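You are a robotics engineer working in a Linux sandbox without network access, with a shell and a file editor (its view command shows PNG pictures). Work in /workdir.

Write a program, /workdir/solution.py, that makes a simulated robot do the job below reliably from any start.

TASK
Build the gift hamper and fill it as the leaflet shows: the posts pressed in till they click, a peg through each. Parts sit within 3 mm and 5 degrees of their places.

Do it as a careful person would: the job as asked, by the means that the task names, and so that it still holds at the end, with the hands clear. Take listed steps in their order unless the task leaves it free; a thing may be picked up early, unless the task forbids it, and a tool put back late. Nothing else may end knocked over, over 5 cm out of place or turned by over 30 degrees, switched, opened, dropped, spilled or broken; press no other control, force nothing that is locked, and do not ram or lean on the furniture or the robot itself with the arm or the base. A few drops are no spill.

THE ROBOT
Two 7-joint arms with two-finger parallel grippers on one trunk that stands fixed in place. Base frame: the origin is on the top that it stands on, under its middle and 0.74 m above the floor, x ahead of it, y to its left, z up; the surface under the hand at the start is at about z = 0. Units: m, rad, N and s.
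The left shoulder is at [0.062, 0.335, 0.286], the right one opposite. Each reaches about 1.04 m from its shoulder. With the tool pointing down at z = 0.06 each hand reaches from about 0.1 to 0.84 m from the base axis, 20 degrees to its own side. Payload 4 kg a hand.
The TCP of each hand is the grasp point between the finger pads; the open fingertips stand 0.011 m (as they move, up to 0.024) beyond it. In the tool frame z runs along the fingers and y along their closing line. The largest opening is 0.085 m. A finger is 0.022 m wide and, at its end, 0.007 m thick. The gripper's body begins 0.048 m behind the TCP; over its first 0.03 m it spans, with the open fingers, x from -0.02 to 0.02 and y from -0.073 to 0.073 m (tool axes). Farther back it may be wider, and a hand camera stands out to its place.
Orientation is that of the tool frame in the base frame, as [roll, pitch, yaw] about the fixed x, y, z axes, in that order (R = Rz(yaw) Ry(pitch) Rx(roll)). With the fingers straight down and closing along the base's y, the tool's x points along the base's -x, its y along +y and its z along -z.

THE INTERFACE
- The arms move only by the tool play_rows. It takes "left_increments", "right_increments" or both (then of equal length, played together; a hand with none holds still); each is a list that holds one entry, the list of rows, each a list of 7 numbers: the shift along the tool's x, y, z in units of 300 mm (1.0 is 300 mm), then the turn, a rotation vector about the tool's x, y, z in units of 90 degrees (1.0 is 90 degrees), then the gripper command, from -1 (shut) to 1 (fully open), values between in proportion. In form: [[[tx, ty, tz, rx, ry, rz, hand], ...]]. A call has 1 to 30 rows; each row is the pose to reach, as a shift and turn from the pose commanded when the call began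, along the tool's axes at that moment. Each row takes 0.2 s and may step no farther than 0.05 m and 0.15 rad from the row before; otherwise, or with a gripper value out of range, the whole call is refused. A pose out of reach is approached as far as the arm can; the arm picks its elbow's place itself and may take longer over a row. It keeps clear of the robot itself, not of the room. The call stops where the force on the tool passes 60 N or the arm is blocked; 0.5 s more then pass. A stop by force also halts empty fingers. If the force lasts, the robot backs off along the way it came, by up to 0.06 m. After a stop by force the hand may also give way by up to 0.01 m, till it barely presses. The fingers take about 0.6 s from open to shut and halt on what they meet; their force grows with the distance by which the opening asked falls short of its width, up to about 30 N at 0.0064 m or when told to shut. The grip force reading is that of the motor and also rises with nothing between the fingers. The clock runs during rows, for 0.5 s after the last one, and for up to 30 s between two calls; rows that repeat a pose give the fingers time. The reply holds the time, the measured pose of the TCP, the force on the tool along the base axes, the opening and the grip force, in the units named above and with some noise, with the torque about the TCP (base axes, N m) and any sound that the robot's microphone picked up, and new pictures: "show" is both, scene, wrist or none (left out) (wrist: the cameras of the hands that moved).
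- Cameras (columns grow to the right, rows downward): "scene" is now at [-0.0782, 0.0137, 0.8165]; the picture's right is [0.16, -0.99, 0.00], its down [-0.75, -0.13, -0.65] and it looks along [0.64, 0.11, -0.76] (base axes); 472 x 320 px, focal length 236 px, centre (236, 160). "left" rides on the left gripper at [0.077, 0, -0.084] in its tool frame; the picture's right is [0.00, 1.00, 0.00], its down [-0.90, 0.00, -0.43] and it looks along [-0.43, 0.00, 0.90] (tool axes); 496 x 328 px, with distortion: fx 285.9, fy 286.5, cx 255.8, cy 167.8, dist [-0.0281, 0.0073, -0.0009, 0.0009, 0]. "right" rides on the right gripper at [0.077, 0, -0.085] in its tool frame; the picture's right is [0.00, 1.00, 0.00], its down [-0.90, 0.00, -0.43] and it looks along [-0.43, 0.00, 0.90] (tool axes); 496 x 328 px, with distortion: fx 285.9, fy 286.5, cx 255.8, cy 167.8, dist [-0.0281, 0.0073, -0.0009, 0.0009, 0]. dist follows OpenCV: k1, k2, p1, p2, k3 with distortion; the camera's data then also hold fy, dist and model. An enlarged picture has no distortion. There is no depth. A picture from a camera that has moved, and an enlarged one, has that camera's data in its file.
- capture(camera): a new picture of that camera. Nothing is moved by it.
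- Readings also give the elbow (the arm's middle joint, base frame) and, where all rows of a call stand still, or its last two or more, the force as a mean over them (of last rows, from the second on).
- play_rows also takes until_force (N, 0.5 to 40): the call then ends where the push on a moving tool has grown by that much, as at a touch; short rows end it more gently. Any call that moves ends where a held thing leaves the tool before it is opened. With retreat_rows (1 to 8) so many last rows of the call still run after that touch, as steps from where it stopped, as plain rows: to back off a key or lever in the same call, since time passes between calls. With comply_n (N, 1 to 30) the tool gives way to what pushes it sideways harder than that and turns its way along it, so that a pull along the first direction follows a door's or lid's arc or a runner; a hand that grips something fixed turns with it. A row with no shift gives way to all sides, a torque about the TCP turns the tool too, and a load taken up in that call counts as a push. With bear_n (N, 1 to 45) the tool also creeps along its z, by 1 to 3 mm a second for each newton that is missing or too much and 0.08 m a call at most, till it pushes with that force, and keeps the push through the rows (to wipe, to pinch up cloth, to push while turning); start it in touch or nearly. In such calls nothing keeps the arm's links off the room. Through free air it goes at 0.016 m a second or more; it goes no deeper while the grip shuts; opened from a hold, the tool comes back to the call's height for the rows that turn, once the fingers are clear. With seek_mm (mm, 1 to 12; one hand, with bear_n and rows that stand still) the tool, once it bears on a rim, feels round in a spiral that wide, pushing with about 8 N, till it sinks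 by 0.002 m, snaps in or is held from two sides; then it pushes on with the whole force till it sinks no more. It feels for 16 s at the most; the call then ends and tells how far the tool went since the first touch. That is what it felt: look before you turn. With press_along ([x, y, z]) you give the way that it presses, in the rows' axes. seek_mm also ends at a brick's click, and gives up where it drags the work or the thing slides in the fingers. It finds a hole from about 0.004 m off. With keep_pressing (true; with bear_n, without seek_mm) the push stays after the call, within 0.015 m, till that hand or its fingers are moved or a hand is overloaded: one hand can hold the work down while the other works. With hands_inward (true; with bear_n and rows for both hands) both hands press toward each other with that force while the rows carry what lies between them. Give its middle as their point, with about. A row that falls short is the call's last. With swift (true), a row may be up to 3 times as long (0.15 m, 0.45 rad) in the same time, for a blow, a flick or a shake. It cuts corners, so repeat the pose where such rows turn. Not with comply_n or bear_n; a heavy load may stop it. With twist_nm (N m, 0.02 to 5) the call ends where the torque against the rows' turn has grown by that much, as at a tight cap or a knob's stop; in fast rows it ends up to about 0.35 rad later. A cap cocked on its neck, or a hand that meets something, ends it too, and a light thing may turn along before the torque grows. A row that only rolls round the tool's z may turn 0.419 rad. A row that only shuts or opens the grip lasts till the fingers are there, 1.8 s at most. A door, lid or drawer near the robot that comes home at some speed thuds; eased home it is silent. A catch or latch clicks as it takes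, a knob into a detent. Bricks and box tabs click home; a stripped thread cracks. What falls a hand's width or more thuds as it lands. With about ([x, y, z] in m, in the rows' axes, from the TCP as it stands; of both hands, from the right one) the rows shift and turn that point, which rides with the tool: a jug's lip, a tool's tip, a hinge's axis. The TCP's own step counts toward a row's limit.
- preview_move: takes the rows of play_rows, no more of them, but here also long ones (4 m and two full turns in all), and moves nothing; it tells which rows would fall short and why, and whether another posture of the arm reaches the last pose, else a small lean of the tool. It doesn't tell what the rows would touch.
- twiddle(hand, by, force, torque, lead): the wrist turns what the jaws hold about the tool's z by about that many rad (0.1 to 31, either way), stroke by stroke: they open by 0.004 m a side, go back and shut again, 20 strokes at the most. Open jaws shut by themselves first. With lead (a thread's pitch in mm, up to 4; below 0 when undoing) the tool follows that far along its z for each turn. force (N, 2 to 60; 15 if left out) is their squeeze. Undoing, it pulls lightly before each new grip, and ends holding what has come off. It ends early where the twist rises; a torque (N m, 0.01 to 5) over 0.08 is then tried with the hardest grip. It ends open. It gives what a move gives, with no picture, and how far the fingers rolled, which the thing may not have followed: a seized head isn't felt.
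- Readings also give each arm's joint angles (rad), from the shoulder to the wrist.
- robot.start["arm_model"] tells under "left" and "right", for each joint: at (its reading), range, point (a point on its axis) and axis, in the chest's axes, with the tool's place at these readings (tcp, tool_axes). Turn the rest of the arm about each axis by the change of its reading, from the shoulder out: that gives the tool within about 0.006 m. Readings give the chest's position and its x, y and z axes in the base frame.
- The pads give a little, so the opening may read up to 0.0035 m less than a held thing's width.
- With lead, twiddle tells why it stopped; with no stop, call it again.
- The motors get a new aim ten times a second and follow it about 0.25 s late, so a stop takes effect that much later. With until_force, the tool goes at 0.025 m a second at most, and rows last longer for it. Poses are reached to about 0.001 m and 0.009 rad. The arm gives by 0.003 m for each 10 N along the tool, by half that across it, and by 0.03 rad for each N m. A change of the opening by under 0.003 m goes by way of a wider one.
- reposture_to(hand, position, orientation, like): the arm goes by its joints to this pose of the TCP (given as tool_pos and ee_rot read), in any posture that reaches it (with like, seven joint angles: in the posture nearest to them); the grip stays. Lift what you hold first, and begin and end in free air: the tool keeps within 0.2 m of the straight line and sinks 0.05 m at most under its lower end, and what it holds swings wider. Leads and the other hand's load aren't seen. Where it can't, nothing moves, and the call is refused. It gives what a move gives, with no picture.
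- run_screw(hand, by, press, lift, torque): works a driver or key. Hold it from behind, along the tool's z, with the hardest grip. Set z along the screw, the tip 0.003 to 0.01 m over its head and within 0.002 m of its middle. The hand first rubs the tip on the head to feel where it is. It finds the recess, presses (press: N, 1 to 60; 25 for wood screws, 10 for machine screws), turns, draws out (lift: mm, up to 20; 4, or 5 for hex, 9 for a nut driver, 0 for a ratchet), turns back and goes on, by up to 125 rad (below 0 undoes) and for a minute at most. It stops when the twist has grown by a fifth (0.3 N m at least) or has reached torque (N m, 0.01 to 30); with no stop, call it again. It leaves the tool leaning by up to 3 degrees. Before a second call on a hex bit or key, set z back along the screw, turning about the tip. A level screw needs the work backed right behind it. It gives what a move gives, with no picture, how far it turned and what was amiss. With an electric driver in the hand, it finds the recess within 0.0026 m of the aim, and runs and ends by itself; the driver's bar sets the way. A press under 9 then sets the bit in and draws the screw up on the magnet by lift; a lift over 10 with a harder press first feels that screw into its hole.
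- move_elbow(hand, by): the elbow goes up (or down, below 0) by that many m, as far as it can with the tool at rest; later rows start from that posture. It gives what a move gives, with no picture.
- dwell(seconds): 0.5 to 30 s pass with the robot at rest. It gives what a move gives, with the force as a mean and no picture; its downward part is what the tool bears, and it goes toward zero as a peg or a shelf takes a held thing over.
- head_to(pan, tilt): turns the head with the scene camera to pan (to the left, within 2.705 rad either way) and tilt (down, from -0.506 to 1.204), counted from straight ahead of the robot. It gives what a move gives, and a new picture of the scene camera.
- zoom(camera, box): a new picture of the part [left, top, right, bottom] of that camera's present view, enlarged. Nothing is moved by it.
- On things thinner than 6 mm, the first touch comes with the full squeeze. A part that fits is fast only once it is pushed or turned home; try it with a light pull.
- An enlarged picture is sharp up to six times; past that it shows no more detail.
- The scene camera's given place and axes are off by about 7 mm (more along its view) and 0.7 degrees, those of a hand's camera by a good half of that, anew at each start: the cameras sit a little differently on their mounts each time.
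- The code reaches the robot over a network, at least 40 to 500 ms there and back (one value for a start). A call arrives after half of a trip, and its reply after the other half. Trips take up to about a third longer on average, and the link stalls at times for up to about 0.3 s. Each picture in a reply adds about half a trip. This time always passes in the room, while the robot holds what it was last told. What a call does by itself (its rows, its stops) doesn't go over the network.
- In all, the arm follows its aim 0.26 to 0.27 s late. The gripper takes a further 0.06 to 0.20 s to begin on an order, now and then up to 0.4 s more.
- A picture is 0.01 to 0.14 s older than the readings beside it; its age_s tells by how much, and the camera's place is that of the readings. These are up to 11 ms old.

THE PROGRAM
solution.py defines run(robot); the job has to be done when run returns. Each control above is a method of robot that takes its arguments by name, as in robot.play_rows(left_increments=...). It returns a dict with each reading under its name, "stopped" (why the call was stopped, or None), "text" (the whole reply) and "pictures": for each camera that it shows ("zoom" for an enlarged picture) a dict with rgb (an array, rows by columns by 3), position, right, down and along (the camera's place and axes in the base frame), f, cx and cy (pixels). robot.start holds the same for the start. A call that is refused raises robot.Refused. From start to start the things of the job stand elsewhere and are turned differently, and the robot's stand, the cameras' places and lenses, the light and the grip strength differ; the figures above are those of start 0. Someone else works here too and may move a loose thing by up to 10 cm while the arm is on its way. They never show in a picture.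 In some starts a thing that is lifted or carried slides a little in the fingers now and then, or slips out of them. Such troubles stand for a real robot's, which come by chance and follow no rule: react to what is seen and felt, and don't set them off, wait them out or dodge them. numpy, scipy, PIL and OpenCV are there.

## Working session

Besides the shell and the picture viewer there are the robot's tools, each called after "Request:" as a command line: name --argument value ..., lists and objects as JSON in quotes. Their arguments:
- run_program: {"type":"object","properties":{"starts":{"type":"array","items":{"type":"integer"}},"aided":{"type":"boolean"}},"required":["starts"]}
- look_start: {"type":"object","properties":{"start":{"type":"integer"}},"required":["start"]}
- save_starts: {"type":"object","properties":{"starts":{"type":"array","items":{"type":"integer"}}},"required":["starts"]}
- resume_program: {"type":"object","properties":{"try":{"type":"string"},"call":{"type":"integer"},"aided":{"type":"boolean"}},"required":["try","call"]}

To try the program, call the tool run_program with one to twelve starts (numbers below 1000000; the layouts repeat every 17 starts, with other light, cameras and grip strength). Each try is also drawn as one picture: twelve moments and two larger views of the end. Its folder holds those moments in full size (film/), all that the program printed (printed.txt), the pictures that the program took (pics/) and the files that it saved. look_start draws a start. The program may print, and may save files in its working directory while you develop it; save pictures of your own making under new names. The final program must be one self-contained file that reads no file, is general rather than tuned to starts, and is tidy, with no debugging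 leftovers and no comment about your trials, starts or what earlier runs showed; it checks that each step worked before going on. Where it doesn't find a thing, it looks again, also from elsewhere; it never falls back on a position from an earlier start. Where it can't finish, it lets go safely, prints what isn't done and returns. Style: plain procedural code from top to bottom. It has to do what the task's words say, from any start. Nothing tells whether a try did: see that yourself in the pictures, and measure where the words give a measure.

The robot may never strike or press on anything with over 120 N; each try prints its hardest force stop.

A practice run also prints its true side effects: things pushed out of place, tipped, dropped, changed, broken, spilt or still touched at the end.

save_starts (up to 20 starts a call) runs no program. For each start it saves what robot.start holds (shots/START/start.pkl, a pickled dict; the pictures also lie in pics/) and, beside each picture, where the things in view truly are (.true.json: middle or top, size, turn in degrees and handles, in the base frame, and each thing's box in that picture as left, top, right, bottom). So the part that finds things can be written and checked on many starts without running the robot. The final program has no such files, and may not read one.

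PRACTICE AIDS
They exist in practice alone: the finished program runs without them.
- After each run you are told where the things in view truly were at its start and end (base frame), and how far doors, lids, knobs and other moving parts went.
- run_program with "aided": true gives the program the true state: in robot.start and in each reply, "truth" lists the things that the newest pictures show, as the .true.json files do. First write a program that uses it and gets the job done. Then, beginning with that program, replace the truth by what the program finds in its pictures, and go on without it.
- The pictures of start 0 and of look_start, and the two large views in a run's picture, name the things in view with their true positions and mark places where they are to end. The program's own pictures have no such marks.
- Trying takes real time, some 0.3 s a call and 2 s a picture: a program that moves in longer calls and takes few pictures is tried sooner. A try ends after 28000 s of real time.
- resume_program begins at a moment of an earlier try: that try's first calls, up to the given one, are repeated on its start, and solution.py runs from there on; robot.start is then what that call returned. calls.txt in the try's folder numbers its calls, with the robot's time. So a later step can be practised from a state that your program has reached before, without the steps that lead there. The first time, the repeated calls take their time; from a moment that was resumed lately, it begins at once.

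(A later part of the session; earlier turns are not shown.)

```bash
cd /workdir && cat src/20_arm.py src/30_shapes.py
```

```text
# ---------------------------------------------------------------- the arms' kinematics

WRIST = 0.3095  # from the wrist's bending joint to the TCP
REACH = 0.728  # from the shoulder to that joint, with the elbow still a little bent


def read_arms(start):
    chest = np.array(start["chest position"])
    for hand in HANDS:
        model = start["arm_model"][hand]
        axes = np.array(model["axis"])
        tcp = pose(chest + model["tcp"], Rotation.from_matrix(np.transpose(model["tool_axes"])).as_rotvec())
        STATE[hand] = {"at": np.array(model["at"]), "range": np.array(model["range"]), "tcp": tcp,
                       "points": chest + model["point"], "axes": axes / norm(axes, 1)[:, None],
                       "asked": 0.0853, "held": None, "mount": np.eye(4)}


def forward(hand, angles):
    """The tool's pose, and each joint's point and axis, at these joint angles."""
    arm = STATE[hand]
    turn, shift, points, axes = np.eye(3), np.zeros(3), [], []
    for point, axis, change in zip(arm["points"], arm["axes"], angles - arm["at"]):
        points.append(turn @ point + shift)
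        axes.append(turn @ axis)
        turn = turn @ cv2.Rodrigues(axis * change)[0]
        shift = points[-1] - turn @ point
    whole = np.eye(4)
    whole[:3, :3], whole[:3, 3] = turn, shift
    return whole @ arm["tcp"], np.array(points), np.array(axes)


def stretch(hand, target):
    """How far the wrist is from the shoulder when the tool is at the target."""
    return norm(apply(target, (0, 0, -WRIST)) - STATE[hand]["points"][1])


def posture(hand, target):
    """Joint angles with the elbow up that put the tool at the target, or None."""
    if not 0.3 < stretch(hand, target) < REACH:
        return None
    arm = STATE[hand]
    wrist = apply(target, (0, 0, -WRIST)) - arm["points"][1]
    angles = np.array([np.arctan2(wrist[1], wrist[0]) * arm["axes"][0][2], 0.7, 0.0, 1.3, 0.0, 1.1, 0.0])
    now, _, axes = forward(hand, angles)
    angles[6] = turn_of(target @ inverse(now)) @ axes[6]
    for _ in range(40):
        now, points, axes = forward(hand, angles)
        error = np.r_[target[:3, 3] - now[:3, 3], 0.3 * turn_of(target @ inverse(now))]
        if norm(error) < 0.5 * MM:
            angles[6] = (angles[6] + np.pi) % (2 * np.pi) - np.pi
            inside = np.minimum(angles - arm["range"][:, 0], arm["range"][:, 1] - angles)
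            return angles if inside.min() > 0.12 and abs(angles[6]) < 2.75 and angles[5] > 0.15 else None
        jacobian = np.vstack([np.cross(axes, now[:3, 3] - points).T, 0.3 * axes.T])
        jacobian[:, 2] = 0
        step = jacobian.T @ np.linalg.solve(jacobian @ jacobian.T + 2e-5 * np.eye(6), error)
        angles = angles + step * min(1.0, 0.4 / np.abs(step).max())
    return None


# ---------------------------------------------------------------- moving

FULL_OPENING = 0.0853


def reading(hand, name):
    return np.array(STATE["reply"][hand + "_" + name])


def take_reply(reply):
    STATE["reply"] = reply
    STATE["clicked"] = STATE.get("clicked") or any(sound in str(reply.get("heard")) for sound in ("snap", "click"))
    for hand in HANDS:
        turn = Rotation.from_euler("xyz", reading(hand, "ee_rot")).as_rotvec()
        STATE[hand]["tool"] = pose(reading(hand, "tool_pos"), turn)
    return reply


def tool(hand):
    return STATE[hand]["tool"]


def other_hand(hand):
    return HANDS[1 - HANDS.index(hand)]


def load_pose(hand):
    return tool(hand) @ STATE[hand]["in hand"]


def holding_at(hand, place):
    """The tool's pose that has the held part at this pose."""
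    return place @ inverse(STATE[hand]["in hand"])


def tip_length(opening):
    """How far the fingertips stand beyond the TCP."""
    return np.interp(opening, (0.0, 0.012, 0.0211, 0.032, 0.0425, 0.053, 0.0642, 0.075, 0.0853),
                     (23.9, 24.2, 24.1, 23.3, 22.1, 20.3, 18.0, 14.8, 10.8)) * MM


def play(robot, hand, poses, **options):
    """Plays these tool poses as rows; returns the last reply."""
    back = inverse(tool(hand))
    grip = 2 * STATE[hand]["asked"] / FULL_OPENING - 1
    rows = [[*map(float, (back @ p)[:3, 3] / 0.3), *map(float, turn_of(back @ p) / (np.pi / 2)), float(grip)]
            for p in poses]
    reply = take_reply(robot.play_rows(**{hand + "_increments": [rows]}, **options))
    for holder in HANDS:
        part, slipped = STATE[holder]["held"], holder == hand and "left the tool" in str(reply["stopped"])
        if part and (slipped or reading(holder, "opening") < 0.0015):
            STATE[holder]["held"] = None
            lose(part, load_pose(holder))
            set_opening(robot, holder, STATE[holder]["width"])
            raise Setback(f"the {part['kind']} slipped out of the fingers")
    return reply


def lose(part, place):
    """Notes that the part may lie anyhow near this pose."""
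    part.update({"pose": None, "lost at": place})


def line(start, end, step=0.03):
    """The rows of a straight move."""
    count = int(np.max(np.divide(apart(start, end), (step, 0.13)))) + 1
    return [between(start, end, part) for part in np.arange(1, count + 1) / count]


def follow(robot, hand, rows):
    """Plays any number of rows through free air."""
    for first in range(0, len(rows), 28):
        ahead = rows[first:first + 28]
        reply = play(robot, hand, (line(tool(hand), ahead[0], 0.045) + ahead[1:])[:30])
        if reply["stopped"]:
            raise Setback("a move was stopped: " + reply["stopped"])


def shift_to(robot, hand, target):
    follow(robot, hand, line(tool(hand), target, 0.015) + [target])


def raise_elbow(robot, hand):
    """The arm lets its elbow sink as it goes; the plans count on an elbow that is up."""
    if abs(reading(hand, "joint angles")[2]) > 0.3:
        take_reply(robot.move_elbow(hand=hand, by=0.1))


def repose(robot, hand, target):
    """Takes the arm to the target by its joints, into the posture with the elbow up."""
    take_reply(robot.reposture_to(hand=hand, position=target[:3, 3].tolist(), like=posture(hand, target).tolist(),
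                                  orientation=Rotation.from_matrix(target[:3, :3]).as_euler("xyz").tolist()))


def set_opening(robot, hand, opening):
    if opening != STATE[hand]["asked"]:
        STATE[hand]["asked"] = opening
        play(robot, hand, [tool(hand)])


# ---------------------------------------------------------------- the parts' shapes

ROUNDING = 0.15  # the edges are eased, so that they show a little inside the drawing


def block(length, width, bottom, top, x=0.0, y=0.0):
    return [(x - length / 2, y - width / 2, bottom), (x + length / 2, y + width / 2, top)]


def corners(low, high):
    return np.array(list(itertools.product(*zip(low, high))))


def carve(blocks, cuts):
    """The boxes that fill the blocks less the cuts, and their outer edges as (from, to, outward)."""
    blocks, cuts = np.array(blocks, float).reshape(-1, 2, 3), np.array(cuts, float).reshape(-1, 2, 3)
    planes = [np.unique(np.r_[blocks[..., a].ravel(), cuts[..., a].ravel()]) for a in range(3)]
    middles = np.stack(np.meshgrid(*[(p[1:] + p[:-1]) / 2 for p in planes], indexing="ij"), -1)[..., None, :]
    full = [((middles > b[:, 0]) & (middles < b[:, 1])).all(-1).any(-1) for b in (blocks, cuts)]
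    full = full[0] & ~full[1]
    edges = []
    for a, b, c in ((0, 1, 2), (1, 2, 0), (2, 0, 1)):
        cells = np.pad(full.transpose(a, b, c), 1)
        for j, k in itertools.product(range(len(planes[b])), range(len(planes[c]))):
            round_edge = cells[:, j:j + 2, k:k + 2].reshape(-1, 4)
            corner = np.where(round_edge.sum(1) == 1, round_edge.argmax(1), -1)
            for which, run_of in itertools.groupby(range(len(corner)), corner.__getitem__):
                if which >= 0:
                    run_of, edge = list(run_of), np.zeros((3, 3))
                    edge[:2, a] = planes[a][run_of[0] - 1], planes[a][run_of[-1]]
                    edge[:, b] = planes[b][j], planes[b][j], 1 - 2 * (which // 2)
                    edge[:, c] = planes[c][k], planes[c][k], 1 - 2 * (which % 2)
                    edges.append(edge)
    boxes = []
    for cell in np.argwhere(full):
        if full[tuple(cell)]:
            end = cell + 1
            for a in range(3):
                while end[a] < full.shape[a] and full[tuple(map(slice, cell, end + np.eye(3, dtype=int)[a]))].all():
                    end[a] += 1
            full[tuple(map(slice, cell, end))] = False
            boxes.append([[planes[a][i[a]] for a in range(3)] for i in (cell, end)])
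    return boxes, edges


def outline(corners, height):
    """The edges of a level polygon round the part's middle."""
    corners = np.c_[corners, np.full(len(corners), height)]
    return [np.array([a, b, np.r_[(a + b)[:2] / norm((a + b)[:2]), 1]])
            for a, b in zip(corners, np.roll(corners, -1, 0))]


def ring(radius, height):
    angles = np.linspace(0, 2 * np.pi, 48, endpoint=False)
    return outline(radius * np.c_[np.cos(angles), np.sin(angles)], height)


def disc(radius, bottom, top):
    """Boxes that nearly fill a cylinder."""
    return [block(2 * radius * np.cos(a), 2 * radius * np.sin(a), bottom, top) for a in (0.3, 0.62, 0.95, 1.27)]


def shape(colour, blocks=(), cuts=(), fill=(), lines=(), face=None, spacing=2.0):
    """A part as it lies on the table: points along its edges, and boxes that fill it."""
    boxes, edges = carve(blocks, cuts) if blocks else ([], [])
    points, tangents, outward = [], [], []
    for a, b, out in edges + list(lines):
        count = max(1, int((norm(b - a) - 1) / spacing))
        for part in (np.arange(count) + 1) / (count + 1):
            points.append(a + part * (b - a) - ROUNDING * out)
            tangents.append((b - a) / norm(b - a))
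            outward.append(out)
    boxes = np.array(list(boxes) + list(fill)) * MM
    inside = np.random.default_rng(0).uniform(boxes[:, 0].min(0), boxes[:, 1].max(0), (4000, 1, 3))
    inside = inside[((inside > boxes[:, 0]) & (inside < boxes[:, 1])).all(2).any(1), 0]
    return {"colour": colour, "colours": {colour}, "inside": inside[:150], "skin": inside[:150], "boxes": boxes,
            "points": np.array(points) * MM, "tangents": np.array(tangents), "outward": np.array(outward),
            "corners": corners(boxes[:, 0].min(0), boxes[:, 1].max(0)),
            "face": boxes[:, 1, 2].max() if face is None else face * MM}


def tray(height, grooves):
    return shape("bamboo", [block(160, 124, 5, height), block(147, 111, 0, 5)],
                 [block(148, 112, 9, height)] + [block(a, b, 9, height, x) for a, b, x in grooves], spacing=3)


def tea_bar(colour):
    return shape(colour, [block(104, 43, 0, 24)])


def jar(colour):
    model = shape(colour, fill=disc(23.6, 3.5, 27) + disc(19.6, 0, 41.7), face=42,
                  lines=ring(20, 42) + ring(20.1, 33) + ring(24, 3.5))
    return {**model, "skin": model["skin"] * (0.75, 0.75, 0) + 0.042 * UP}


def peg():
    """A square bar with tapered tips."""
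    half, tip = 4.65, 2.8
    eighth = (((0, half, half), (19.6, half, half), (0, 1, 1)), ((19.6, half, half), (25, tip, tip), (0.3, 1, 1)),
              ((25, 0, tip), (25, tip, tip), (1, 0, 1)), ((25, tip, 0), (25, tip, tip), (1, 1, 0)))
    return shape("bamboo", fill=[block(39, 9, 0, 9), block(50, 5.4, 1.8, 7.2)], spacing=0.7,
                 lines=[np.multiply(edge, signs) + np.outer((4.5, 4.5, 0), UP)
                        for edge in eighth for signs in itertools.product((-1, 1), repeat=3)])


def finger_pads():
    """The sharp edges of the open fingers' pads, in the tool's frame."""
    lines = (((10.8, 49.5, -25), (10.8, 49.5, 5)), ((10.8, 44.37, -25), (10.8, 44.37, 5)),
             ((10.8, 44.7, -26.2), (10.8, 49.2, -26.2)), ((-11.2, 42.85, -20), (-11.2, 42.85, 6)),
             ((-7, 42.85, 11.3), (7, 42.85, 11.3)))
    return shape("charcoal", fill=[block(20, 20, -90, -80)], spacing=1,
                 lines=[np.array([a, b, (0, 0, 0)]) * (1, side, 1) for a, b in lines for side in (-1, 1)])


def leaflet_stand():
    """A board that leans back from its foot, on a base plate."""
    foot, top, back = ([(x, y, z) for y in (-213, 213)] for x, z in ((0, 3), (150, 262), (195, 3)))
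    lines = [foot, top, back, *zip(foot, top), *zip(foot, back)]
    steps = [[(0.57 * z - 10, -225, z), (160, 225, z + 38)] for z in range(0, 266, 38)]
    return shape("white", fill=steps + [block(215, 450, 0, 4, 97)], spacing=8,
                 lines=[np.array([a, b, (0, 0, 0)]) for a, b in lines])


POST_X = 88  # the mortises, from the plinth's middle
POST_TOP = np.array([93, 0, 6]) * MM
SLOTS = (-39, -13, 13, 39)  # the rack's slots, from its middle
SHAPES = {
    "pads": finger_pads(),
    "stand": leaflet_stand(),
    "rack": shape("charcoal", [block(140, 104, 0, 14)], [block(140, 5, 5, 14, 0, y) for y in SLOTS], spacing=4),
    "plinth": shape("rosewood", [block(210, 140, 0, 16)],
                    [block(148.4, 112.4, 11, 16)] + [block(12.6, 22.6, 4, 16, x) for x in (-POST_X, POST_X)],
                    spacing=3),
    "deep tray": tray(59, [(154, 5, 0), (5, 118, 0)]),
    "shallow tray": tray(41, [(5, 118, -25.3), (5, 118, 25.3)]),
    "long divider": shape("rosewood", [block(153, 4, 0, 30)], [block(5, 4, 15, 30)]),
    "short divider": shape("rosewood", [block(117, 4, 0, 30)], [block(5, 4, 0, 15)]),
    "plain divider": shape("bamboo", [block(117, 4, 0, 25)]),
    "dark jar": jar("red"),
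    "pale jar": jar("yellow"),
    "red bar": tea_bar("red"),
    "green bar": tea_bar("green"),
    "blue bar": tea_bar("blue"),
    "lid": shape("bamboo", [block(160, 124, 5, 11.5), block(147, 111, 0, 5)], fill=disc(9, 11.5, 28.5), face=11.5,
                 spacing=3),
    "post": shape("rosewood", [block(186, 22, 0, 12), block(140, 34, 0, 12, -11)], [block(10.4, 10, 0, 12, 78.2)]),
    "rail": shape("rosewood", [block(220, 34, 0, 14)], [block(13.2, 23.2, 0, 14, x) for x in (-POST_X, POST_X)]),
    "peg": peg(),
}


def middle_of(kind, place=np.eye(4)):
    return apply(place, SHAPES[kind]["corners"].mean(0))


def turned_over(kind):
    return about(middle_of(kind), (np.pi, 0, 0))
```

```bash
cd /workdir && cat src/40_vision.py src/50_finding.py
```

```text
# ---------------------------------------------------------------- pictures

def camera_of(picture):
    axes = np.transpose([picture["right"], picture["down"], picture["along"]])
    return pose(picture["position"], Rotation.from_matrix(axes).as_rotvec())


def read_cameras(start):
    STATE["scene"] = {"given mount": np.eye(4), "mount": np.eye(4)}
    for hand in HANDS:
        picture = start["pictures"][hand]
        STATE[hand]["given mount"] = STATE[hand]["mount"] = inverse(tool(hand)) @ camera_of(picture)
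        STATE[hand]["whole view"] = as_view(hand, picture)


def as_view(camera, picture):
    """A picture with the tool's pose as it was taken."""
    return {"camera": camera, "image": np.asarray(picture["rgb"], np.float32), "f": picture["f"],
            "middle": np.array([picture["cx"], picture["cy"]]) - 0.5, "blockers": [], "clear": None,
            "tool": camera_of(picture) @ inverse(STATE[camera]["given mount"])}


def blockers(hand, place):
    """The fingers and what they hold, which hide a part of the hand's picture."""
    found = [(place, finger_boxes(reading(hand, "opening")) + [[-1 * MM], [1 * MM]])]
    if STATE[hand]["held"]:
        found.append((place @ STATE[hand]["in hand"], SHAPES[STATE[hand]["held"]["kind"]]["boxes"]))
    elif STATE[other_hand(hand)]["held"]:
        found.append(bodies(other_hand(hand), tool(other_hand(hand)))[0])
    return found


def look(robot, hand, *things):
    """A picture of the hand's camera, enlarged as far as it still shows these things, if any are named."""
    whole = {**STATE[hand]["whole view"], "tool": tool(hand)}
    size = np.array(whole["image"].shape[1::-1])
    low, high = np.zeros(2), size
    if things:
        places = pixels(whole, np.concatenate([apply(place, SHAPES[kind]["corners"]) for kind, place in things]))
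        low, high = np.clip(places.min(0) - 35, 0, size), np.clip(places.max(0) + 35, 0, size)
        span = size * np.clip(((high - low) / size).max(), 0.35, 1)
        low = np.clip((low + high - span) / 2, 0, size - span)
        high = low + span
    view = as_view(hand, robot.zoom(camera=hand, box=[int(v) for v in (*low, *high)])["pictures"]["zoom"])
    view["blockers"] = blockers(hand, view["tool"])
    STATE[hand]["tool"] = view["tool"]
    return view


def eye(view):
    return view["tool"] @ STATE[view["camera"]]["mount"]


def pixels(view, points):
    seen = apply(inverse(eye(view)), points)
    return view["f"] * seen[..., :2] / np.maximum(seen[..., 2:], 1e-3) + view["middle"]


def in_picture(view, places, border=3):
    return ((places > border) & (places < np.array(view["image"].shape[1::-1]) - 1 - border)).all(-1)


def colours_at(image, places):
    places = places.astype(np.float32)
    return cv2.remap(image, places[..., 0], places[..., 1], cv2.INTER_LINEAR, borderMode=cv2.BORDER_REPLICATE)


def finger_boxes(opening):
    """The fingers and their links, in the tool's frame."""
    tip, gap = tip_length(opening) / MM, opening / 2 / MM
    boxes = []
    for side in (-1, 1):
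        for width, inner, outer, near, far in ((22, 0, 7.2, 0, 38), (22, 7, 14, 6.5, 38), (30, -3, 30, 38, 58),
                                               (40, -8, 42, 58, 80)):
            boxes.append(block(width, outer - inner, tip - far, tip - near, 0, side * (gap + (inner + outer) / 2)))
    return np.array(boxes) * MM


def hidden(points, source, place, boxes):
    """Which points lie behind these boxes, which stand at this pose, as seen from the source."""
    back = inverse(place)
    start = apply(back, points)
    way = apply(back, source) - start
    way = 1 / np.where(np.abs(way) < 1e-9, 1e-9, way)
    ends = (boxes[None] - start[:, None, None]) * way[:, None, None]
    enter, leave = ends.min(2).max(2), ends.max(2).min(2)
    return ((enter < leave) & (leave > 0) & (enter < 1)).any(1)


def unexplained(view, known):
    """The pixels that show neither the hand, nor its load, nor one of these things."""
    mask = np.ones(view["image"].shape[:2], np.uint8)
    for place, boxes in view["blockers"] + [(place, SHAPES[kind]["boxes"]) for kind, place in known if kind != "stand"]:
        for box in boxes:
            cv2.fillConvexPoly(mask, cv2.convexHull(pixels(view, apply(place, corners(*box))).astype(np.int32)), 0)
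    return mask.astype(np.float32)


def covered(view, points, others):
    """Which points the picture does not show: they are outside it, or behind the fingers or other things."""
    source, middle = eye(view)[:3, 3], points.mean(0)
    way, size = (source - middle) / norm(source - middle), norm(points - middle, 1).max()
    lost = ~in_picture(view, pixels(view, points), 5)
    for place, boxes in view["blockers"] + [(place, SHAPES[kind]["boxes"]) for kind, place in others]:
        if norm(np.cross(place[:3, 3] - middle, way)) < size + norm(np.abs(boxes).max((0, 1))) and not lost.all():
            lost[~lost] = hidden(points[~lost], source, place, boxes)
    return lost


# ---------------------------------------------------------------- fitting a shape's edges to pictures

def edge_samples(kind, place, view, others):
    """The part's visible edge points in the picture, their normals there, and how they shift across
    the edge (px) when the part moves along and about its own axes."""
    model = SHAPES[kind]
    lifted = apply(place, model["points"] + 0.45 * MM * model["outward"])
    keep = np.flatnonzero(~covered(view, lifted, [(kind, place)] + others) | (kind in ("pads", "stand")))
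    into = inverse(eye(view)) @ place
    points = model["points"][keep]
    seen, ways = apply(into, points), model["tangents"][keep] @ into[:3, :3].T
    flat_seen = seen[:, :2] / seen[:, 2:]
    along = ways[:, :2] - flat_seen * ways[:, 2:]
    long_enough = norm(along, 1) > 0.25
    normals = np.c_[-along[:, 1], along[:, 0]] / np.maximum(norm(along, 1), 1e-6)[:, None]
    pull = np.c_[normals, -(normals * flat_seen).sum(1)] * view["f"] / seen[:, 2:]
    own = pull @ into[:3, :3]
    samples = {"index": keep, "at": view["f"] * flat_seen + view["middle"], "normal": normals,
               "part": np.c_[own, np.cross(points, own)], "scale": view["f"] / seen[:, 2]}
    return {key: value[long_enough] for key, value in samples.items()}


def edge_profiles(view, samples, reach):
    """The picture's slope across each edge point, in half pixels from -reach to reach."""
    across = np.arange(-2 * reach - 4, 2 * reach + 5) / 2
    places = samples["at"][:, None] + across[None, :, None] * samples["normal"][:, None]
    along = samples["normal"][:, None, ::-1] * (1, -1)
    strip = sum(colours_at(view["image"], places + step * along) for step in (-2, -1, 0, 1, 2)) / 5
    slope = (strip[:, 6:-2] - strip[:, 2:-6] + 0.5 * (strip[:, 7:-1] - strip[:, 1:-7])
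             + strip[:, 5:-3] - strip[:, 3:-5]) / 4.5
    grey = slope.mean(2, keepdims=True)
    steep = np.sqrt((grey[..., 0] ** 2) + 2 * ((slope - grey) ** 2).sum(2))
    if view["clear"] is not None:
        steep *= colours_at(view["clear"], places[:, 4:-4])
    return steep, strip[:, 4:-4].mean(2)


def edge_strength(steep, brightness):
    return steep ** 2 / (steep ** 2 + (1.5 + 0.025 * brightness) ** 2)


def nearest_edges(view, samples, reach):
    """The offset (px) of the best edge near each point, and its strength from 0 to 1."""
    steep, brightness = edge_profiles(view, samples, reach + 1)
    offsets = (np.arange(1, steep.shape[1] - 1) - (steep.shape[1] - 1) / 2) / 2
    before, here, after = steep[:, :-2], steep[:, 1:-1], steep[:, 2:]
    merit = ((here > before) & (here >= after)) * here * np.exp(-2 * (offsets / reach) ** 2)
    best = np.arange(len(steep)), merit.argmax(1)
    bend = np.minimum(before[best] + after[best] - 2 * here[best], -1e-6)
    offset = offsets[best[1]] + np.clip(0.25 * (before[best] - after[best]) / bend, -0.25, 0.25)
    return offset, edge_strength(here[best], brightness[:, 1:-1][best]) * (merit[best] > 0)


def search(kind, place, view, spread, others):
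    """The pose within about this spread (along and about the part's axes) that lays most edges on edges."""
    samples = edge_samples(kind, place, view, others)
    if len(samples["at"]) < 8:
        return place
    samples = {key: value[::len(value) // 300 + 1] for key, value in samples.items()}
    shift = samples["part"] @ spread
    reach = int(np.clip(2.5 * np.percentile(norm(shift, 1), 90), 4, 70))
    strength = edge_strength(*edge_profiles(view, samples, reach))
    strength = strength - 0.8 * cv2.blur(strength, (21, 1))
    chance = np.random.default_rng(0)
    trials, rows = chance.normal(size=(2500, 6)), np.arange(len(shift))
    for width in (0.3, 0.15, 0.07, 0.03):
        blur = max(1.0, 2 * 0.7 * width * np.median(norm(shift, 1)))
        smooth = cv2.GaussianBlur(cv2.dilate(strength, np.ones((1, 2 * int(blur / 2) + 1))), (0, 1), blur)
        columns = np.clip(np.rint(2 * (trials @ shift.T + reach)).astype(int), 0, 4 * reach)
        merit = smooth[rows, columns].mean(1) - 0.002 * (trials ** 2).sum(1)
        best = trials[np.argsort(-merit)[:25]]
        trials = np.r_[best, np.repeat(best, 40, 0) + width * chance.normal(size=(1000, 6))]
    return place @ pose(*np.split(spread @ best[0], 2))


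def edge_weights(offset, strength, width):
    return strength ** 2 / (1 + (offset / width) ** 2) ** 2


def refine(kind, place, views, spread, others, anchor):
    """Least squares on the nearest edges, held to the anchor pose by the spread.
    Returns the pose and the share of the visible edges that the pictures bear out."""
    support = 0.0
    for reach, width in ((3, 2.0), (3, 1.2), (2, 0.9), (2, 0.9)):
        off = inverse(place) @ anchor
        matrix, right = np.eye(6), np.linalg.solve(spread, np.r_[off[:3, 3], turn_of(off)])
        found = []
        for view in views:
            samples = edge_samples(kind, place, view, others)
            if len(samples["at"]):
                offset, strength = nearest_edges(view, samples, reach)
                shift, weight = samples["part"] @ spread, 0.5 * edge_weights(offset, strength, width)
                matrix += shift.T @ (shift * weight[:, None])
                right += shift.T @ (offset * weight)
                found += list(strength * (np.abs(offset) < np.maximum(1.0, 0.4 * MM * samples["scale"])))
        place = place @ pose(*np.split(spread @ np.linalg.solve(matrix, right), 2))
        support = np.sum(found) / (len(found) + 5)
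    return place, support


def fit(kind, place, views, spread, others=(), frame=None):
    """Fits the part to the views. The spread is along and about the axes of the frame; without one, along
    and about the base's axes at the part."""
    into = inverse(place) @ (pose(place[:3, 3]) if frame is None else frame)
    turn = into[:3, :3]
    spread = np.block([[turn, np.cross(into[:3, 3], turn.T).T], [np.zeros((3, 3)), turn]]) * np.maximum(spread, 1e-5)
    return refine(kind, search(kind, place, views[0], spread, list(others)), views, spread, list(others), place)


def level(shift, turn):
    """The spread of a part that lies flat."""
    return shift, shift, 0, 0, 0, turn


def seat_camera(view):
    """Shifts the camera on its hand till the open fingers show where they should."""
    pads, support = fit("pads", view["tool"], [view], (0.005, 0.005, 0.005, 0, 0, 0.008), frame=view["tool"])
    if support > 0.6:
        STATE[view["camera"]]["mount"] = inverse(pads) @ eye(view)


def fit_mounts(parts, views):
    """Finds where the cameras truly sit on the hands, from views of the fingers and of parts that lie flat."""
    places = [place for _, place in parts] + [view["tool"] for view in views]
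    sightings = []
    for count, view in enumerate(views):
        for number, (kind, place) in [*enumerate(parts), (len(parts) + count, ("pads", view["tool"]))]:
            others = parts[:number] + parts[number + 1:]
            if len(edge_samples(kind, place, view, others)["at"]) > 0.25 * len(SHAPES[kind]["points"]):
                spread = np.array((0.004, 0.004, 0.002, 0.006, 0.006, 0.02)) * (0.2 if kind == "pads" else 1)
                apparent, support = fit(kind, place, [view], spread, others)
                samples = edge_samples(kind, apparent, view, others)
                if support > 0.55:
                    offset, strength = nearest_edges(view, samples, 2)
                    sightings.append((view, number, SHAPES[kind]["points"][samples["index"]], samples["normal"],
                                      samples["at"] + offset[:, None] * samples["normal"],
                                      edge_weights(offset, strength, 0.9) * (3 if kind == "pads" else 1)))
    spread = np.r_[np.tile(np.repeat((0.005, 0.008), 3), 2), np.tile(level(0.02, 0.1), len(parts)),
                   np.zeros(6 * len(views))] + 1e-7
    for step in range(12):
        matrix, right = np.eye(len(spread)), np.zeros(len(spread))
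        for number, hand in enumerate(HANDS):
            off = inverse(STATE[hand]["mount"]) @ STATE[hand]["given mount"]
            right[6 * number:6 * number + 6] = np.r_[off[:3, 3], turn_of(off)] / spread[:6]
        for view, number, points, normals, found, weight in sightings:
            into = inverse(eye(view)) @ places[number]
            seen = apply(into, points)
            miss = ((found - pixels(view, apply(places[number], points))) * normals).sum(1)
            pull = np.c_[normals, -(normals * seen[:, :2]).sum(1) / seen[:, 2]] * view["f"] / seen[:, 2:]
            own = pull @ into[:3, :3]
            which = np.r_[6 * HANDS.index(view["camera"]) + np.arange(6), 12 + 6 * number + np.arange(6)]
            shift = np.c_[-pull, -np.cross(seen, pull), own, np.cross(points, own)] * spread[which]
            if step > 2:
                weight = weight / (1 + (miss / 0.7) ** 2) / (1 + np.average(miss ** 2, weights=weight) / 0.64)
            matrix[np.ix_(which, which)] += shift.T @ (shift * weight[:, None])
            right[which] += shift.T @ (miss * weight)
        changes = [pose(c[:3], c[3:]) for c in (np.linalg.solve(matrix, right) * spread).reshape(-1, 6)]
        for hand, change in zip(HANDS, changes):
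            STATE[hand]["mount"] = STATE[hand]["mount"] @ change
        places = [place @ change for place, change in zip(places, changes[2:])]
    return places[:len(parts)]


# ---------------------------------------------------------------- finding parts in a picture

# Colours as (log red/green, log blue/green, log brightness), less those of the mat.
TINTS = (("mat", 0, 0, -0.1), ("rosewood", 0.49, -0.03, -0.35), ("bamboo", 0.34, -0.2, 0.15), ("red", 1.05, 0.03, -0.25),
         ("red", 0.68, 0.08, 0.25), ("yellow", 0.36, -0.75, 0.2), ("green", -0.16, -0.27, -0.15),
         ("blue", -0.13, 0.39, -0.2), ("charcoal", 0.18, 0.18, -0.85), ("white", 0.22, 0.08, 0.6))
BENCH = np.array([[0.33, -0.47], [0.88, 0.76]])  # the corners of the region that is searched
CELL = 2 * MM


def tints(image):
    logs = np.log(cv2.GaussianBlur(image, (0, 0), 0.7) + 6)
    return np.dstack([logs[..., 0] - logs[..., 1], logs[..., 2] - logs[..., 1], logs.mean(2)])


def read_mat(view):
    tint = tints(view["image"])
    STATE[view["camera"]]["mat"] = np.median(tint[(tint[..., 0] < -0.08) & (tint[..., 2] > 3.8)], 0)


def share(view, colour):
    """How surely each pixel has this colour."""
    if "shares" not in view:
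        tint = tints(view["image"]) - STATE[view["camera"]]["mat"]
        far = np.array([(((tint - t[1:]) / (0.1, 0.1, 0.4)) ** 2).sum(2) for t in TINTS], np.float32)
        likely = np.exp(0.5 * (far.min(0) - far))
        view["shares"] = likely / likely.sum(0)
    return view["shares"][[t[0] == colour for t in TINTS]].sum(0)


def colour_match(kind, place, view, others):
    """The share of the part's visible surface that has its colour; labels and glare count for neither."""
    points = apply(place, SHAPES[kind]["skin"])
    places = pixels(view, points[~covered(view, points, others)])[None]
    if not places.size:
        return 0.0
    own, white = (colours_at(share(view, colour), places).sum() for colour in (SHAPES[kind]["colour"], "white"))
    return (own + 0.1 * white) / (places.shape[1] - 0.8 * white + 1)


def plan_view(view, layers, height, middle, yaw, reach):
    """The layers as they would look from straight above, if all lay at this height; also the plan's pose."""
    frame = flat(*middle, height, yaw) @ flat(-reach, -reach)
    into = inverse(eye(view)) @ frame
    lens = np.array([[view["f"], 0, view["middle"][0]], [0, view["f"], view["middle"][1]], [0, 0, 1]])
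    size = int(2 * reach / CELL)
    return cv2.warpPerspective(layers, lens @ (into[:3, [0, 1, 3]] * (CELL, CELL, 1)), (size, size),
                               flags=cv2.INTER_LINEAR | cv2.WARP_INVERSE_MAP), frame


def likely_places(kind, view, known, count):
    """The poses on the table where an oblong of the part's size and colour stands out best."""
    model, source, along = SHAPES[kind], eye(view)[:3, 3], eye(view)[:3, 2]
    middle, reach = (source - along * source[2] / min(along[2], -0.5))[:2], 0.85 * source[2]
    length, width = np.rint(np.ptp(model["corners"], axis=0)[:2] / CELL).astype(int) | 1
    clear = unexplained(view, known)
    grey = np.log(cv2.GaussianBlur(view["image"].mean(2), (0, 0), 0.7) + 6)
    own = share(view, model["colour"])
    layers = np.dstack([clear, clear * own, clear * share(view, "white"), grey])
    found = []
    for yaw in np.arange(0, np.pi, max(0.07, 6 / length) if length != width else np.pi):
        plan, frame = plan_view(view, layers, model["face"], middle, yaw, reach)
        inner, outer = (cv2.boxFilter(plan, -1, (length + more, width + more), normalize=False) for more in (0, 6))
        merit = inner[..., 1] / (inner[..., 0] - 0.6 * inner[..., 2] + 0.1 * length * width)
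        merit -= 0.6 * (outer - inner)[..., 1] / ((outer - inner)[..., 0] + 10)
        for axis, along, across in ((0, length, width), (1, width, length)):
            edge = np.minimum(1, 8 * np.abs(np.gradient(plan[..., 3], axis=axis))
                              + 3 * np.abs(np.gradient(plan[..., 1], axis=axis))) * (plan[..., 0] > 0.99)
            edge = cv2.blur(edge, (along, 1) if axis == 0 else (1, along))
            merit += 0.2 * (np.roll(edge, across // 2, axis) + np.roll(edge, -(across // 2), axis))
        merit *= inner[..., 0] > 0.6 * length * width
        for row, column in np.argwhere((merit > 0.55) & (merit == cv2.dilate(merit, np.ones((9, 9))))):
            spot = apply(frame, (column * CELL, row * CELL, 0))[:2]
            if (spot > BENCH[0]).all() and (spot < BENCH[1]).all():
                found.append((merit[row, column], *spot, yaw))
    best = []
    for merit, x, y, yaw in sorted(found, reverse=True):
        if len(best) < count and all(np.hypot(x - b[0], y - b[1]) > 0.012 or abs(np.sin(yaw - b[2])) > 0.3 for b in best):
            best.append((x, y, yaw))
    return [flat(x, y, 0, yaw) for x, y, yaw in best]
```

```bash
cd /workdir && cat src/55_detect.py src/57_locate.py src/60_clear.py
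```

```text
def visible(kind, place, view, others=()):
    """The share of the part that the picture shows."""
    return 1 - covered(view, apply(place, SHAPES[kind]["skin"]), list(others)).mean()


def stands_out(kind, place, view):
    """The share of the table just round the part that has another colour than the part."""
    bounds = apply(place, SHAPES[kind]["corners"]) - place[:3, 3]
    hull = cv2.convexHull(bounds[:, :2].astype(np.float32))[:, 0]
    rim = np.concatenate([np.linspace(a, b, 8) + 0.005 * (b - a)[::-1] * (1, -1) / (norm(b - a) + 1e-9)
                          for a, b in zip(hull, np.roll(hull, -1, 0))])
    points = np.c_[rim + place[:2, 3], np.zeros(len(rim))]
    places = pixels(view, points[~covered(view, points, [(kind, place)])])[None]
    return 1 - colours_at(share(view, SHAPES[kind]["colour"]), places).mean() if places.size else 1.0


def judge(kind, place, views, others):
    """Fits the part to each view that shows it; returns the best pose and the mean merit."""
    fits = []
    for view in views:
        weight = visible(kind, place, view, others)
        if weight > 0.5:
            seen, support = fit(kind, place, [view], level(0.003, 0.03), others)
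            merit = support * colour_match(kind, seen, view, others) * stands_out(kind, seen, view) ** 0.5
            fits.append((merit, weight ** 3, seen))
    if not fits:
        return place, 0.0
    merits, weights, places = zip(*fits)
    return places[np.argmax(np.multiply(merits, weights))], np.average(merits, weights=weights)


def overlap(first, second):
    depth = -gap(first[1], SHAPES[first[0]]["boxes"], second[1], SHAPES[second[0]]["boxes"])
    return depth > (0.03 if second[0] == "stand" else 0.004)


def candidates(kind, views, count, known):
    """Places on the table where such a part may lie, each with its merit."""
    found = []
    for view in views:
        for place in likely_places(kind, view, known, count):
            if not any(overlap((kind, place), other) for other in known):
                turns = (0, np.pi) if kind == "post" else (0,)
                place, support = max((fit(kind, place @ flat(0, 0, 0, turn), [view], level(0.005, 0.06), known)
                                      for turn in turns), key=lambda result: result[1])
                if (support * colour_match(kind, place, view, known) > 0.25
                        and all(apart(place, other)[0] > 0.004 for _, other, _ in found)):
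                    found.append((kind, *judge(kind, place, views, known)))
    return found


def in_slot(kind, place, views):
    """The pose and merit of such a divider in this slot of the rack."""
    fits = []
    for view in views:
        if visible(kind, place, view) > 0.8:
            seen, support = fit(kind, place, [view], (0.003, 0.0015, 0, 0, 0, 0.015), scenery(kind="rack"), place)
            fits.append((seen, support * colour_match(kind, seen, view, scenery(kind="rack"))))
    return (max(fits, key=lambda result: result[1])[0], np.mean([merit for _, merit in fits])) if fits else (place, 0)


def missing_parts():
    """The parts whose place is not known, and that should stand as they were laid out."""
    return [part for part in STATE["parts"] if part["pose"] is None and part["lost at"] is None]


def detect_dividers(views):
    """Shares the missing dividers out among the rack's slots."""
    missing = [part for part in missing_parts() if "divider" in part["kind"]]
    for _, rack in scenery(kind="rack") if missing else ():
        slots = [rack @ flat(0, y * MM, 5 * MM) for y in SLOTS]
        slots = [slot for slot in slots if all(
            apart(slot, place)[0] > 0.013 for kind, place in scenery() if "divider" in kind)]
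        fits = [[in_slot(part["kind"], slot, views) for slot in slots] for part in missing]
        for row, column in zip(*linear_sum_assignment([[-merit for _, merit in row] for row in fits])):
            if fits[row][column][1] > 0.25:
                missing[row]["pose"] = fits[row][column][0]


def detect(views, kinds):
    """Gives the missing parts of these kinds the best places that do not overlap a known thing."""
    wanted = [part["kind"] for part in missing_parts() if part["kind"] in kinds]
    found = [candidate for kind in sorted(set(wanted))
             for candidate in candidates(kind, views, 2 + wanted.count(kind), scenery())]
    for kind, place, merit in sorted(found, key=lambda candidate: -candidate[2]):
        missing = [part for part in missing_parts() if part["kind"] == kind]
        if missing and merit > (0.2 if kind == "rack" else 0.3) and not any(
                overlap((kind, place), other) or apart(place, other[1])[0] < 0.004 for other in scenery()):
            missing[0]["pose"] = place


def new_part(kind, place=None):
    return {"kind": kind, "pose": place, "built": False, "lost at": None, "doubted": False}


def find_stands(view):
    """The leaflets stand before the arms' shoulders, the left one facing the robot, the right one the parts."""
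    for middle in (flat(0.13, 0.35), flat(0.38, -0.16, 0, np.pi)):
        fits = [fit("stand", middle @ flat(x, y, 0, yaw), [view], (0.015, 0.015, 0.004, 0.008, 0.008, 0.05))
                for x in (-0.04, 0, 0.04) for y in (-0.04, 0, 0.04) for yaw in (-0.15, 0, 0.15)]
        place = max(fits, key=lambda result: result[1])[0]
        STATE["parts"].append(new_part("stand", flat(*place[:2, 3], 0, yaw_of(place))))


# ---------------------------------------------------------------- finding a part that has fallen, however it lies

RESTS = [pose(turn=np.pi / 2 * np.array(turn)) for turn in  # each side of a part can be down
         ((0, 0, 0), (2, 0, 0), (1, 0, 0), (-1, 0, 0), (0, 1, 0), (0, -1, 0))]


def render(view, bodies):
    """For each pixel the depth of the table or of the nearest body, and the body's number (-1 for the table)."""
    rows, columns = np.indices(view["image"].shape[:2])
    rays = np.dstack([(np.dstack([columns, rows]) - view["middle"]) / view["f"], np.ones(rows.shape)])
    depth, which = eye(view)[2, 3] / np.maximum(-rays @ eye(view)[2, :3], 0.1), np.full(rows.shape, -1)
    for number, (place, boxes) in enumerate(bodies):
        into = inverse(place) @ eye(view)
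        for box in boxes:
            places = pixels(view, apply(place, corners(*box)))
            low, high = np.clip([places.min(0), places.max(0) + 2], 0, rows.shape[::-1]).astype(int)
            window = np.s_[low[1]:high[1], low[0]:high[0]]
            ends = (box - into[:3, 3])[:, None, None] / (rays[window] @ into[:3, :3].T + 1e-12)
            near, far = ends.min(0).max(2), ends.max(0).min(2)
            hit = (0 < near) & (near < far) & (near < depth[window])
            depth[window][hit], which[window][hit] = near[hit], number
    return depth.astype(np.float32), which


def edge_distances(view, wanted):
    """For faint, plain and strong edges among the wanted pixels, and for each of eight directions, how far
    it is (px) to the nearest such edge."""
    image = cv2.GaussianBlur(np.log(view["image"] + 60), (0, 0), 0.7)
    right, down = (125 * cv2.Sobel(image, -1, *order) for order in ((1, 0), (0, 1)))
    sine, cosine = (cv2.GaussianBlur(term.sum(2), (0, 0), 1) for term in (-2 * right * down, down ** 2 - right ** 2))
    along = [wanted & (np.cos(np.arctan2(sine, cosine) - angle) > 0.8) for angle in np.arange(8) * np.pi / 4]
    edges = [cv2.Canny(np.int16(right), np.int16(down), low, 1.4 * low, L2gradient=True) > 0 for low in (18, 36, 64)]
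    return np.array([[cv2.distanceTransform(np.uint8(~(edge & way)), cv2.DIST_L2, 5) for way in along] for edge in edges])


def read_clues(kind, view, known):
    """What a picture tells of a missing part: the colours and the edges that no known thing accounts for."""
    colours = SHAPES[kind]["colours"]
    depth, which = render(view, [(place, SHAPES[other]["boxes"]) for other, place in known] + view["blockers"])
    alike = [number for number, (other, _) in enumerate(known) if other == "stand" or colours & SHAPES[other]["colours"]]
    mat = cv2.erode(np.uint8(share(view, "mat") > 0.7) | (which >= 0), np.ones((3, 3)))
    table = cv2.fillConvexPoly(np.zeros_like(mat), cv2.convexHull(cv2.findNonZero(mat)), 1)
    telling = cv2.erode(table & ~np.isin(which, alike), np.ones((5, 5)))
    own = sum(share(view, colour) for colour in colours)
    new = cv2.erode(table & (np.abs(cv2.Laplacian(1 / depth, -1)) < 0.8 / view["f"]), np.ones((4, 4))) > 0
    return {"view": view, "depth": depth, "colour": own * telling - (1 - own - share(view, "white")),
            "new": new, "distances": edge_distances(view, new)}


def seen_at(clue, turns, shifts, points):
    """For many poses: the points in the camera's axes, their pixels, and whether nothing known hides them."""
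    view, into = clue["view"], inverse(eye(clue["view"])).astype(np.float32)
    seen = points.astype(np.float32) @ (into[:3, :3] @ turns).transpose(0, 2, 1) + apply(into, shifts)[:, None]
    slopes = seen[..., :2] / seen[..., 2:]
    places = np.clip(np.float32(view["f"]) * slopes + np.float32(view["middle"] + 0.5), 0, None).astype(np.int32)
    rows, columns = (np.minimum(places[..., 1 - axis], clue["depth"].shape[axis] - 1) for axis in (0, 1))
    inside = (rows % (clue["depth"].shape[0] - 1) > 0) & (columns % (clue["depth"].shape[1] - 1) > 0)
    return slopes, rows, columns, inside & (seen[..., 2] < clue["depth"][rows, columns] + 0.003)


def colour_merits(kind, clues, turns, shifts, count):
    """For many poses, how far the pictures' colours speak for the part."""
    merits = 0
    for clue in clues:
        _, rows, columns, shown = seen_at(clue, turns, shifts, SHAPES[kind]["inside"][:count])
        merits += (clue["colour"][rows, columns] * shown).mean(1)
    return merits / len(clues)


def edge_merits(kind, clues, turns, shifts, count, blur):
    """For many poses, how well the part's edges fall within the blur (px) of the pictures' new edges."""
    model, merits = SHAPES[kind], 0
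    some = np.linspace(0, len(model["points"]) - 1, count).astype(int)
    points, tangents, outward = (model[key][some].astype(np.float32) for key in ("points", "tangents", "outward"))
    for clue in clues:
        if blur not in clue:
            near = np.exp(-0.5 * (clue["distances"] / blur) ** 2).mean(0)
            clue[blur] = np.array([layer - (cv2.blur(layer, (25, 25)) + 0.1) * clue["new"] for layer in near])
        slopes, rows, columns, shown = seen_at(clue, turns, shifts, points)
        camera = eye(clue["view"]).astype(np.float32)
        shown &= ((((camera[:3, 3] - shifts)[:, None] @ turns) - points) * outward > 0).any(2)
        ways = tangents @ turns.transpose(0, 2, 1) @ camera[:3, :3]
        along = ways[..., :2] - slopes * ways[..., 2:]
        direction = np.rint(np.arctan2(along[..., 1], along[..., 0]) * (8 / np.pi)).astype(np.int32) % 8
        merits += (clue[blur][direction, rows, columns] * shown).mean(1)
    return merits / len(clues)


def height_map(known):
    """The height of the known things over each square millimetre of the table."""
    heights = np.zeros(np.ptp(BENCH / MM, axis=0).astype(int)[::-1], np.float32)
    boxes = [apply(place, corners(*box)) for kind, place in known for box in SHAPES[kind]["boxes"]]
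    for box in sorted(boxes, key=lambda box: box[:, 2].max()):
        cv2.fillConvexPoly(heights, cv2.convexHull(np.int32((box[:, :2] - BENCH[0]) / MM)), box[:, 2].max())
    return heights


def scatter(kind, region, heights, chance, count=20000):
    """Random poses of the part in the region, flat or leaning, on the table or on top of what is there."""
    model = SHAPES[kind]
    odds = 1 / np.ptp(model["corners"], axis=0)[[2, 2, 1, 1, 0, 0]]
    rests = np.array(RESTS)[chance.choice(6, count, p=odds / odds.sum()), :3, :3]
    leans = chance.normal(size=(count, 3)) * (1, 1, 0) * chance.choice((0, 0.15, 0.5), (count, 1))
    spins = np.outer(chance.uniform(0, 2 * np.pi, count), UP)
    turns = np.float32((Rotation.from_rotvec(spins) * Rotation.from_rotvec(leans)).as_matrix() @ rests)
    shifts = np.c_[chance.uniform(*region, (count, 2)), np.zeros(count)] - turns @ middle_of(kind)
    points = np.float32(model["points"][::len(model["points"]) // 80 + 1]) @ turns.transpose(0, 2, 1)
    cells = np.int32((points[..., :2] + np.float32(shifts[:, None, :2] - BENCH[0])) / MM)
    under = heights[cells[..., 1].clip(0, len(heights) - 1), cells[..., 0].clip(0, heights.shape[1] - 1)]
    on_table, on_top = -points[..., 2].min(1), (under - points[..., 2]).max(1)
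    shifts[:, 2] = on_table + (on_top - on_table) * np.minimum(1, chance.uniform(0, 4, count))
    return turns, np.float32(shifts)


def best_of(merits, count, *arrays):
    order = np.argsort(-merits)[:count]
    return [array[order] for array in arrays]


def locate(kind, views, region, known, hints):
    """The pose in the region, or near one of the hints, that the pictures bear out best, and its merit."""
    clues, heights = [read_clues(kind, view, known) for view in views], height_map(known)
    chance, found = np.random.default_rng(), [(hint[None, :3, :3], hint[None, :3, 3]) for hint in 8 * hints]
    for _ in range(25):
        turns, shifts = scatter(kind, region, heights, chance)
        colours = colour_merits(kind, clues, turns, shifts, 10)
        turns, shifts, colours = best_of(colours.clip(None, 0.3) + chance.uniform(0, 0.3, len(turns)), 5000,
                                         turns, shifts, colours)
        found.append(best_of(edge_merits(kind, clues, turns, shifts, 40, 5) + 0.25 * colours, 24, turns, shifts))
    turns, shifts = map(np.concatenate, zip(*found))
    middle, sizes = middle_of(kind), np.ptp(SHAPES[kind]["corners"], axis=0)
    radii = np.sqrt(sizes @ sizes - sizes ** 2) / 2
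    for blur, stride, keep in ((5, 4, 400), (5, 3, 300), (5, 3, 200), (3, 2, 150), (3, 2, 100), (3, 1.5, 80),
                               (2, 1, 60), (2, 1, 40), (1.3, 0.6, 30), (1.3, 0.4, 30), (1.3, 0.3, 30)):
        steps = chance.normal(size=(len(turns), 60, 6)) * stride * MM * np.linspace(0, 1.5, 60)[:, None]
        tried = turns.repeat(60, 0) @ Rotation.from_rotvec(steps[..., 3:].reshape(-1, 3) / radii).as_matrix()
        moves = (shifts + turns @ middle).repeat(60, 0) + steps[..., :3].reshape(-1, 3) - tried @ middle
        tried, moves = np.float32(tried), np.float32(moves)
        merits = edge_merits(kind, clues, tried, moves, 80, blur) + 0.25 * colour_merits(kind, clues, tried, moves, 30)
        best = merits.reshape(-1, 60).argmax(1) + 60 * np.arange(len(turns))
        turns, shifts, merits = best_of(merits[best], keep, tried[best], moves[best], merits[best])
    return pose(shifts[0], Rotation.from_matrix(turns[0]).as_rotvec()), merits[0]


def underside(kind, place):
    return min(lowest(place, SHAPES[kind]["boxes"]), apply(place, SHAPES[kind]["points"])[:, 2].min())


def lies_flat(kind, place):
    return np.abs(place[2, :3]).max() > 0.99999 and underside(kind, place) < 0.006


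def label_shown(place, views):
    """How clearly the views show a bar's label on the top that it has in this pose."""
    points = apply(place, np.mgrid[-10:11:4, -10:11:4, 24:25].reshape(3, -1).T * MM)
    return sum(colours_at(share(view, "white"), pixels(view, points)[None]).mean() - 0.25
               for view in views if unit(eye(view)[:3, 3] - points[0]) @ place[:3, 2] > 0.2)


def settle(kind, place, views):
    """Settles what a part's edges leave open: a jar's spin, a bar's upper side, and whether it lies quite flat."""
    if "jar" in kind:
        place = place @ flat(0, 0, 0, np.arctan2(place[2, 1], place[2, 0]))
    if "bar" in kind:
        place = max(place, place @ turned_over(kind), key=lambda place: label_shown(place, views))
    side = np.abs(place[2, :3]).argmax()
    lean = np.cross(place[:3, side] * np.sign(place[2, side]), UP)
    level_place = about(middle_of(kind, place), lean) @ place
    if norm(lean) < (0.15 if kind == "peg" else 0.08) and underside(kind, level_place) < 0.002:
        return raised(level_place, -underside(kind, level_place))
    return place


# ---------------------------------------------------------------- keeping clear

def scenery(*without, kind=None):
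    """The kinds and poses of the things whose place is known, but for these and for what is in a hand."""
    without += tuple(STATE[hand]["held"] for hand in HANDS)
    return [(part["kind"], part["pose"]) for part in STATE["parts"] if part["pose"] is not None
            and kind in (None, part["kind"]) and not any(part is other for other in without)]


def tool_boxes(opening):
    body = [block(46, 150, -78, -48), block(180, 130, -160, -75, 24), block(104, 104, -360, -160)]
    return np.r_[finger_boxes(opening), np.array(body) * MM]


def gap(place, boxes, other_place, other_boxes):
    """Two sets of boxes are at least this far apart; it is below zero where they overlap."""
    relative = inverse(other_place) @ place
    own = relative[:3, :3].T
    axes = np.r_[np.eye(3), own, np.cross(np.eye(3)[:, None], own[None]).reshape(9, 3)]
    lengths = norm(axes, 1)
    axes = (axes[lengths > 0.05] / lengths[lengths > 0.05, None]).T
    distances = np.abs((apply(relative, boxes.mean(1)) @ axes)[:, None] - other_boxes.mean(1) @ axes)
    distances -= (np.ptp(boxes, axis=1) @ np.abs(own @ axes))[:, None] / 2 + np.ptp(other_boxes, axis=1) @ np.abs(axes) / 2
    return distances.max(2).min()


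def lowest(place, boxes):
    return (apply(place, boxes.mean(1))[:, 2] - np.ptp(boxes, axis=1) @ np.abs(place[2, :3]) / 2).min()


def clearance(place, boxes, obstacles):
    """The least gap between these boxes and the obstacles, up to 0.05 m."""
    middles, sizes, least = apply(place, boxes.mean(1)), norm(np.ptp(boxes, axis=1), 1) / 2, 0.05
    for kind, other in obstacles:
        near = norm(middles - other[:3, 3], 1) < sizes + norm(SHAPES[kind]["corners"], 1).max() + least
        if near.any():
            least = min(least, gap(place, boxes[near], other, SHAPES[kind]["boxes"]))
    return least


def reachable(hand, target):
    """The joint angles for this pose, if there are any with which the arm's links pass the stands."""
    angles = posture(hand, target)
    if angles is None:
        return None
    shoulder, elbow, wrist = forward(hand, angles)[1][[1, 3, 5]]
    points = np.r_[np.linspace(shoulder, elbow, 22), np.linspace(elbow, wrist, 12)]
    boxes = SHAPES["stand"]["boxes"]
    for _, stand in scenery(kind="stand"):
        local = apply(inverse(stand), points)[:, None]
        if norm(np.maximum(0, np.maximum(boxes[:, 0] - local, local - boxes[:, 1])), 2).min() < 0.05:
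            return None
    return angles


def bodies(hand, place):
    """The hand and its load, with the tool at this pose."""
    part = STATE[hand]["held"]
    load = [(place @ STATE[hand]["in hand"], SHAPES[part["kind"]]["boxes"])] if part else []
    return [(place, tool_boxes(reading(hand, "opening")))] + load


def room(hand, target):
    """The least gap of the hand and its load to anything, and their height over the table."""
    own, others = bodies(hand, target), bodies(other_hand(hand), tool(other_hand(hand)))
    gaps = [clearance(*body, scenery()) for body in own] + [gap(*body, *other) for body in own for other in others]
    return min(gaps), min(lowest(*body) for body in own)


def lifted(hand, place, height):
    """The pose raised to at least this height, and drawn toward the shoulder as far as the reach needs."""
    if height > place[2, 3]:
        place = raised(place, height - place[2, 3])
    for _ in range(20):
        if reachable(hand, place) is not None or stretch(hand, place) < 0.6:
            break
        place = moved(place, 0.006 * unit((STATE[hand]["points"][1] - apply(place, (0, 0, -WRIST))) * (1, 1, 0)))
    return place


def swing(hand, start, end):
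    """The rows of a move in which each joint turns evenly, or None."""
    first, last = posture(hand, start), posture(hand, end)
    if first is None or last is None:
        return None
    trial = [forward(hand, angles)[0] for angles in np.linspace(first, last, 9)]
    steps = np.array([apart(a, b) for a, b in zip(trial, trial[1:])]) / (0.035, 0.11)
    return [forward(hand, angles)[0] for angles in np.linspace(first, last, int(8 * steps.max()) + 2)[1:-1]] + [end]


def route(hand, target):
    """Rows that take the tool to the target over all that is in the way, or None."""
    now = tool(hand)
    for height in np.arange(min(now[2, 3], target[2, 3]), 0.46, 0.025):
        start, end = lifted(hand, now, height), lifted(hand, target, height)
        across = swing(hand, start, end)
        if across is not None and all(np.all(np.array(room(hand, row)) > (0.018, 0.068)) for row in [start] + across):
            down = line(end, target)
            if all(room(hand, row)[0] > 0 for row in down):
                return line(now, start) + across + down
    return None


def travel(robot, hand, target):
    """Takes the tool to a pose in free air, with the other arm out of the way unless it holds something."""
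    other = other_hand(hand)
    if STATE["working"] == other and not STATE[other]["held"]:
        STATE["working"] = None
        travel(robot, other, PARKED[other])
    STATE["working"] = hand
    rows = route(hand, target)
    if rows is None:
        raise Setback("no free way was found")
    rows.append(target)
    for stage in np.array_split(rows, len(rows) // 18 + 1):
        follow(robot, hand, list(stage))
        raise_elbow(robot, hand)


PARKED = {"left": pointing_down((0.5, 0.6, 0.34), 0, 0.2), "right": pointing_down((0.5, -0.45, 0.34), 0, 0.2)}
```

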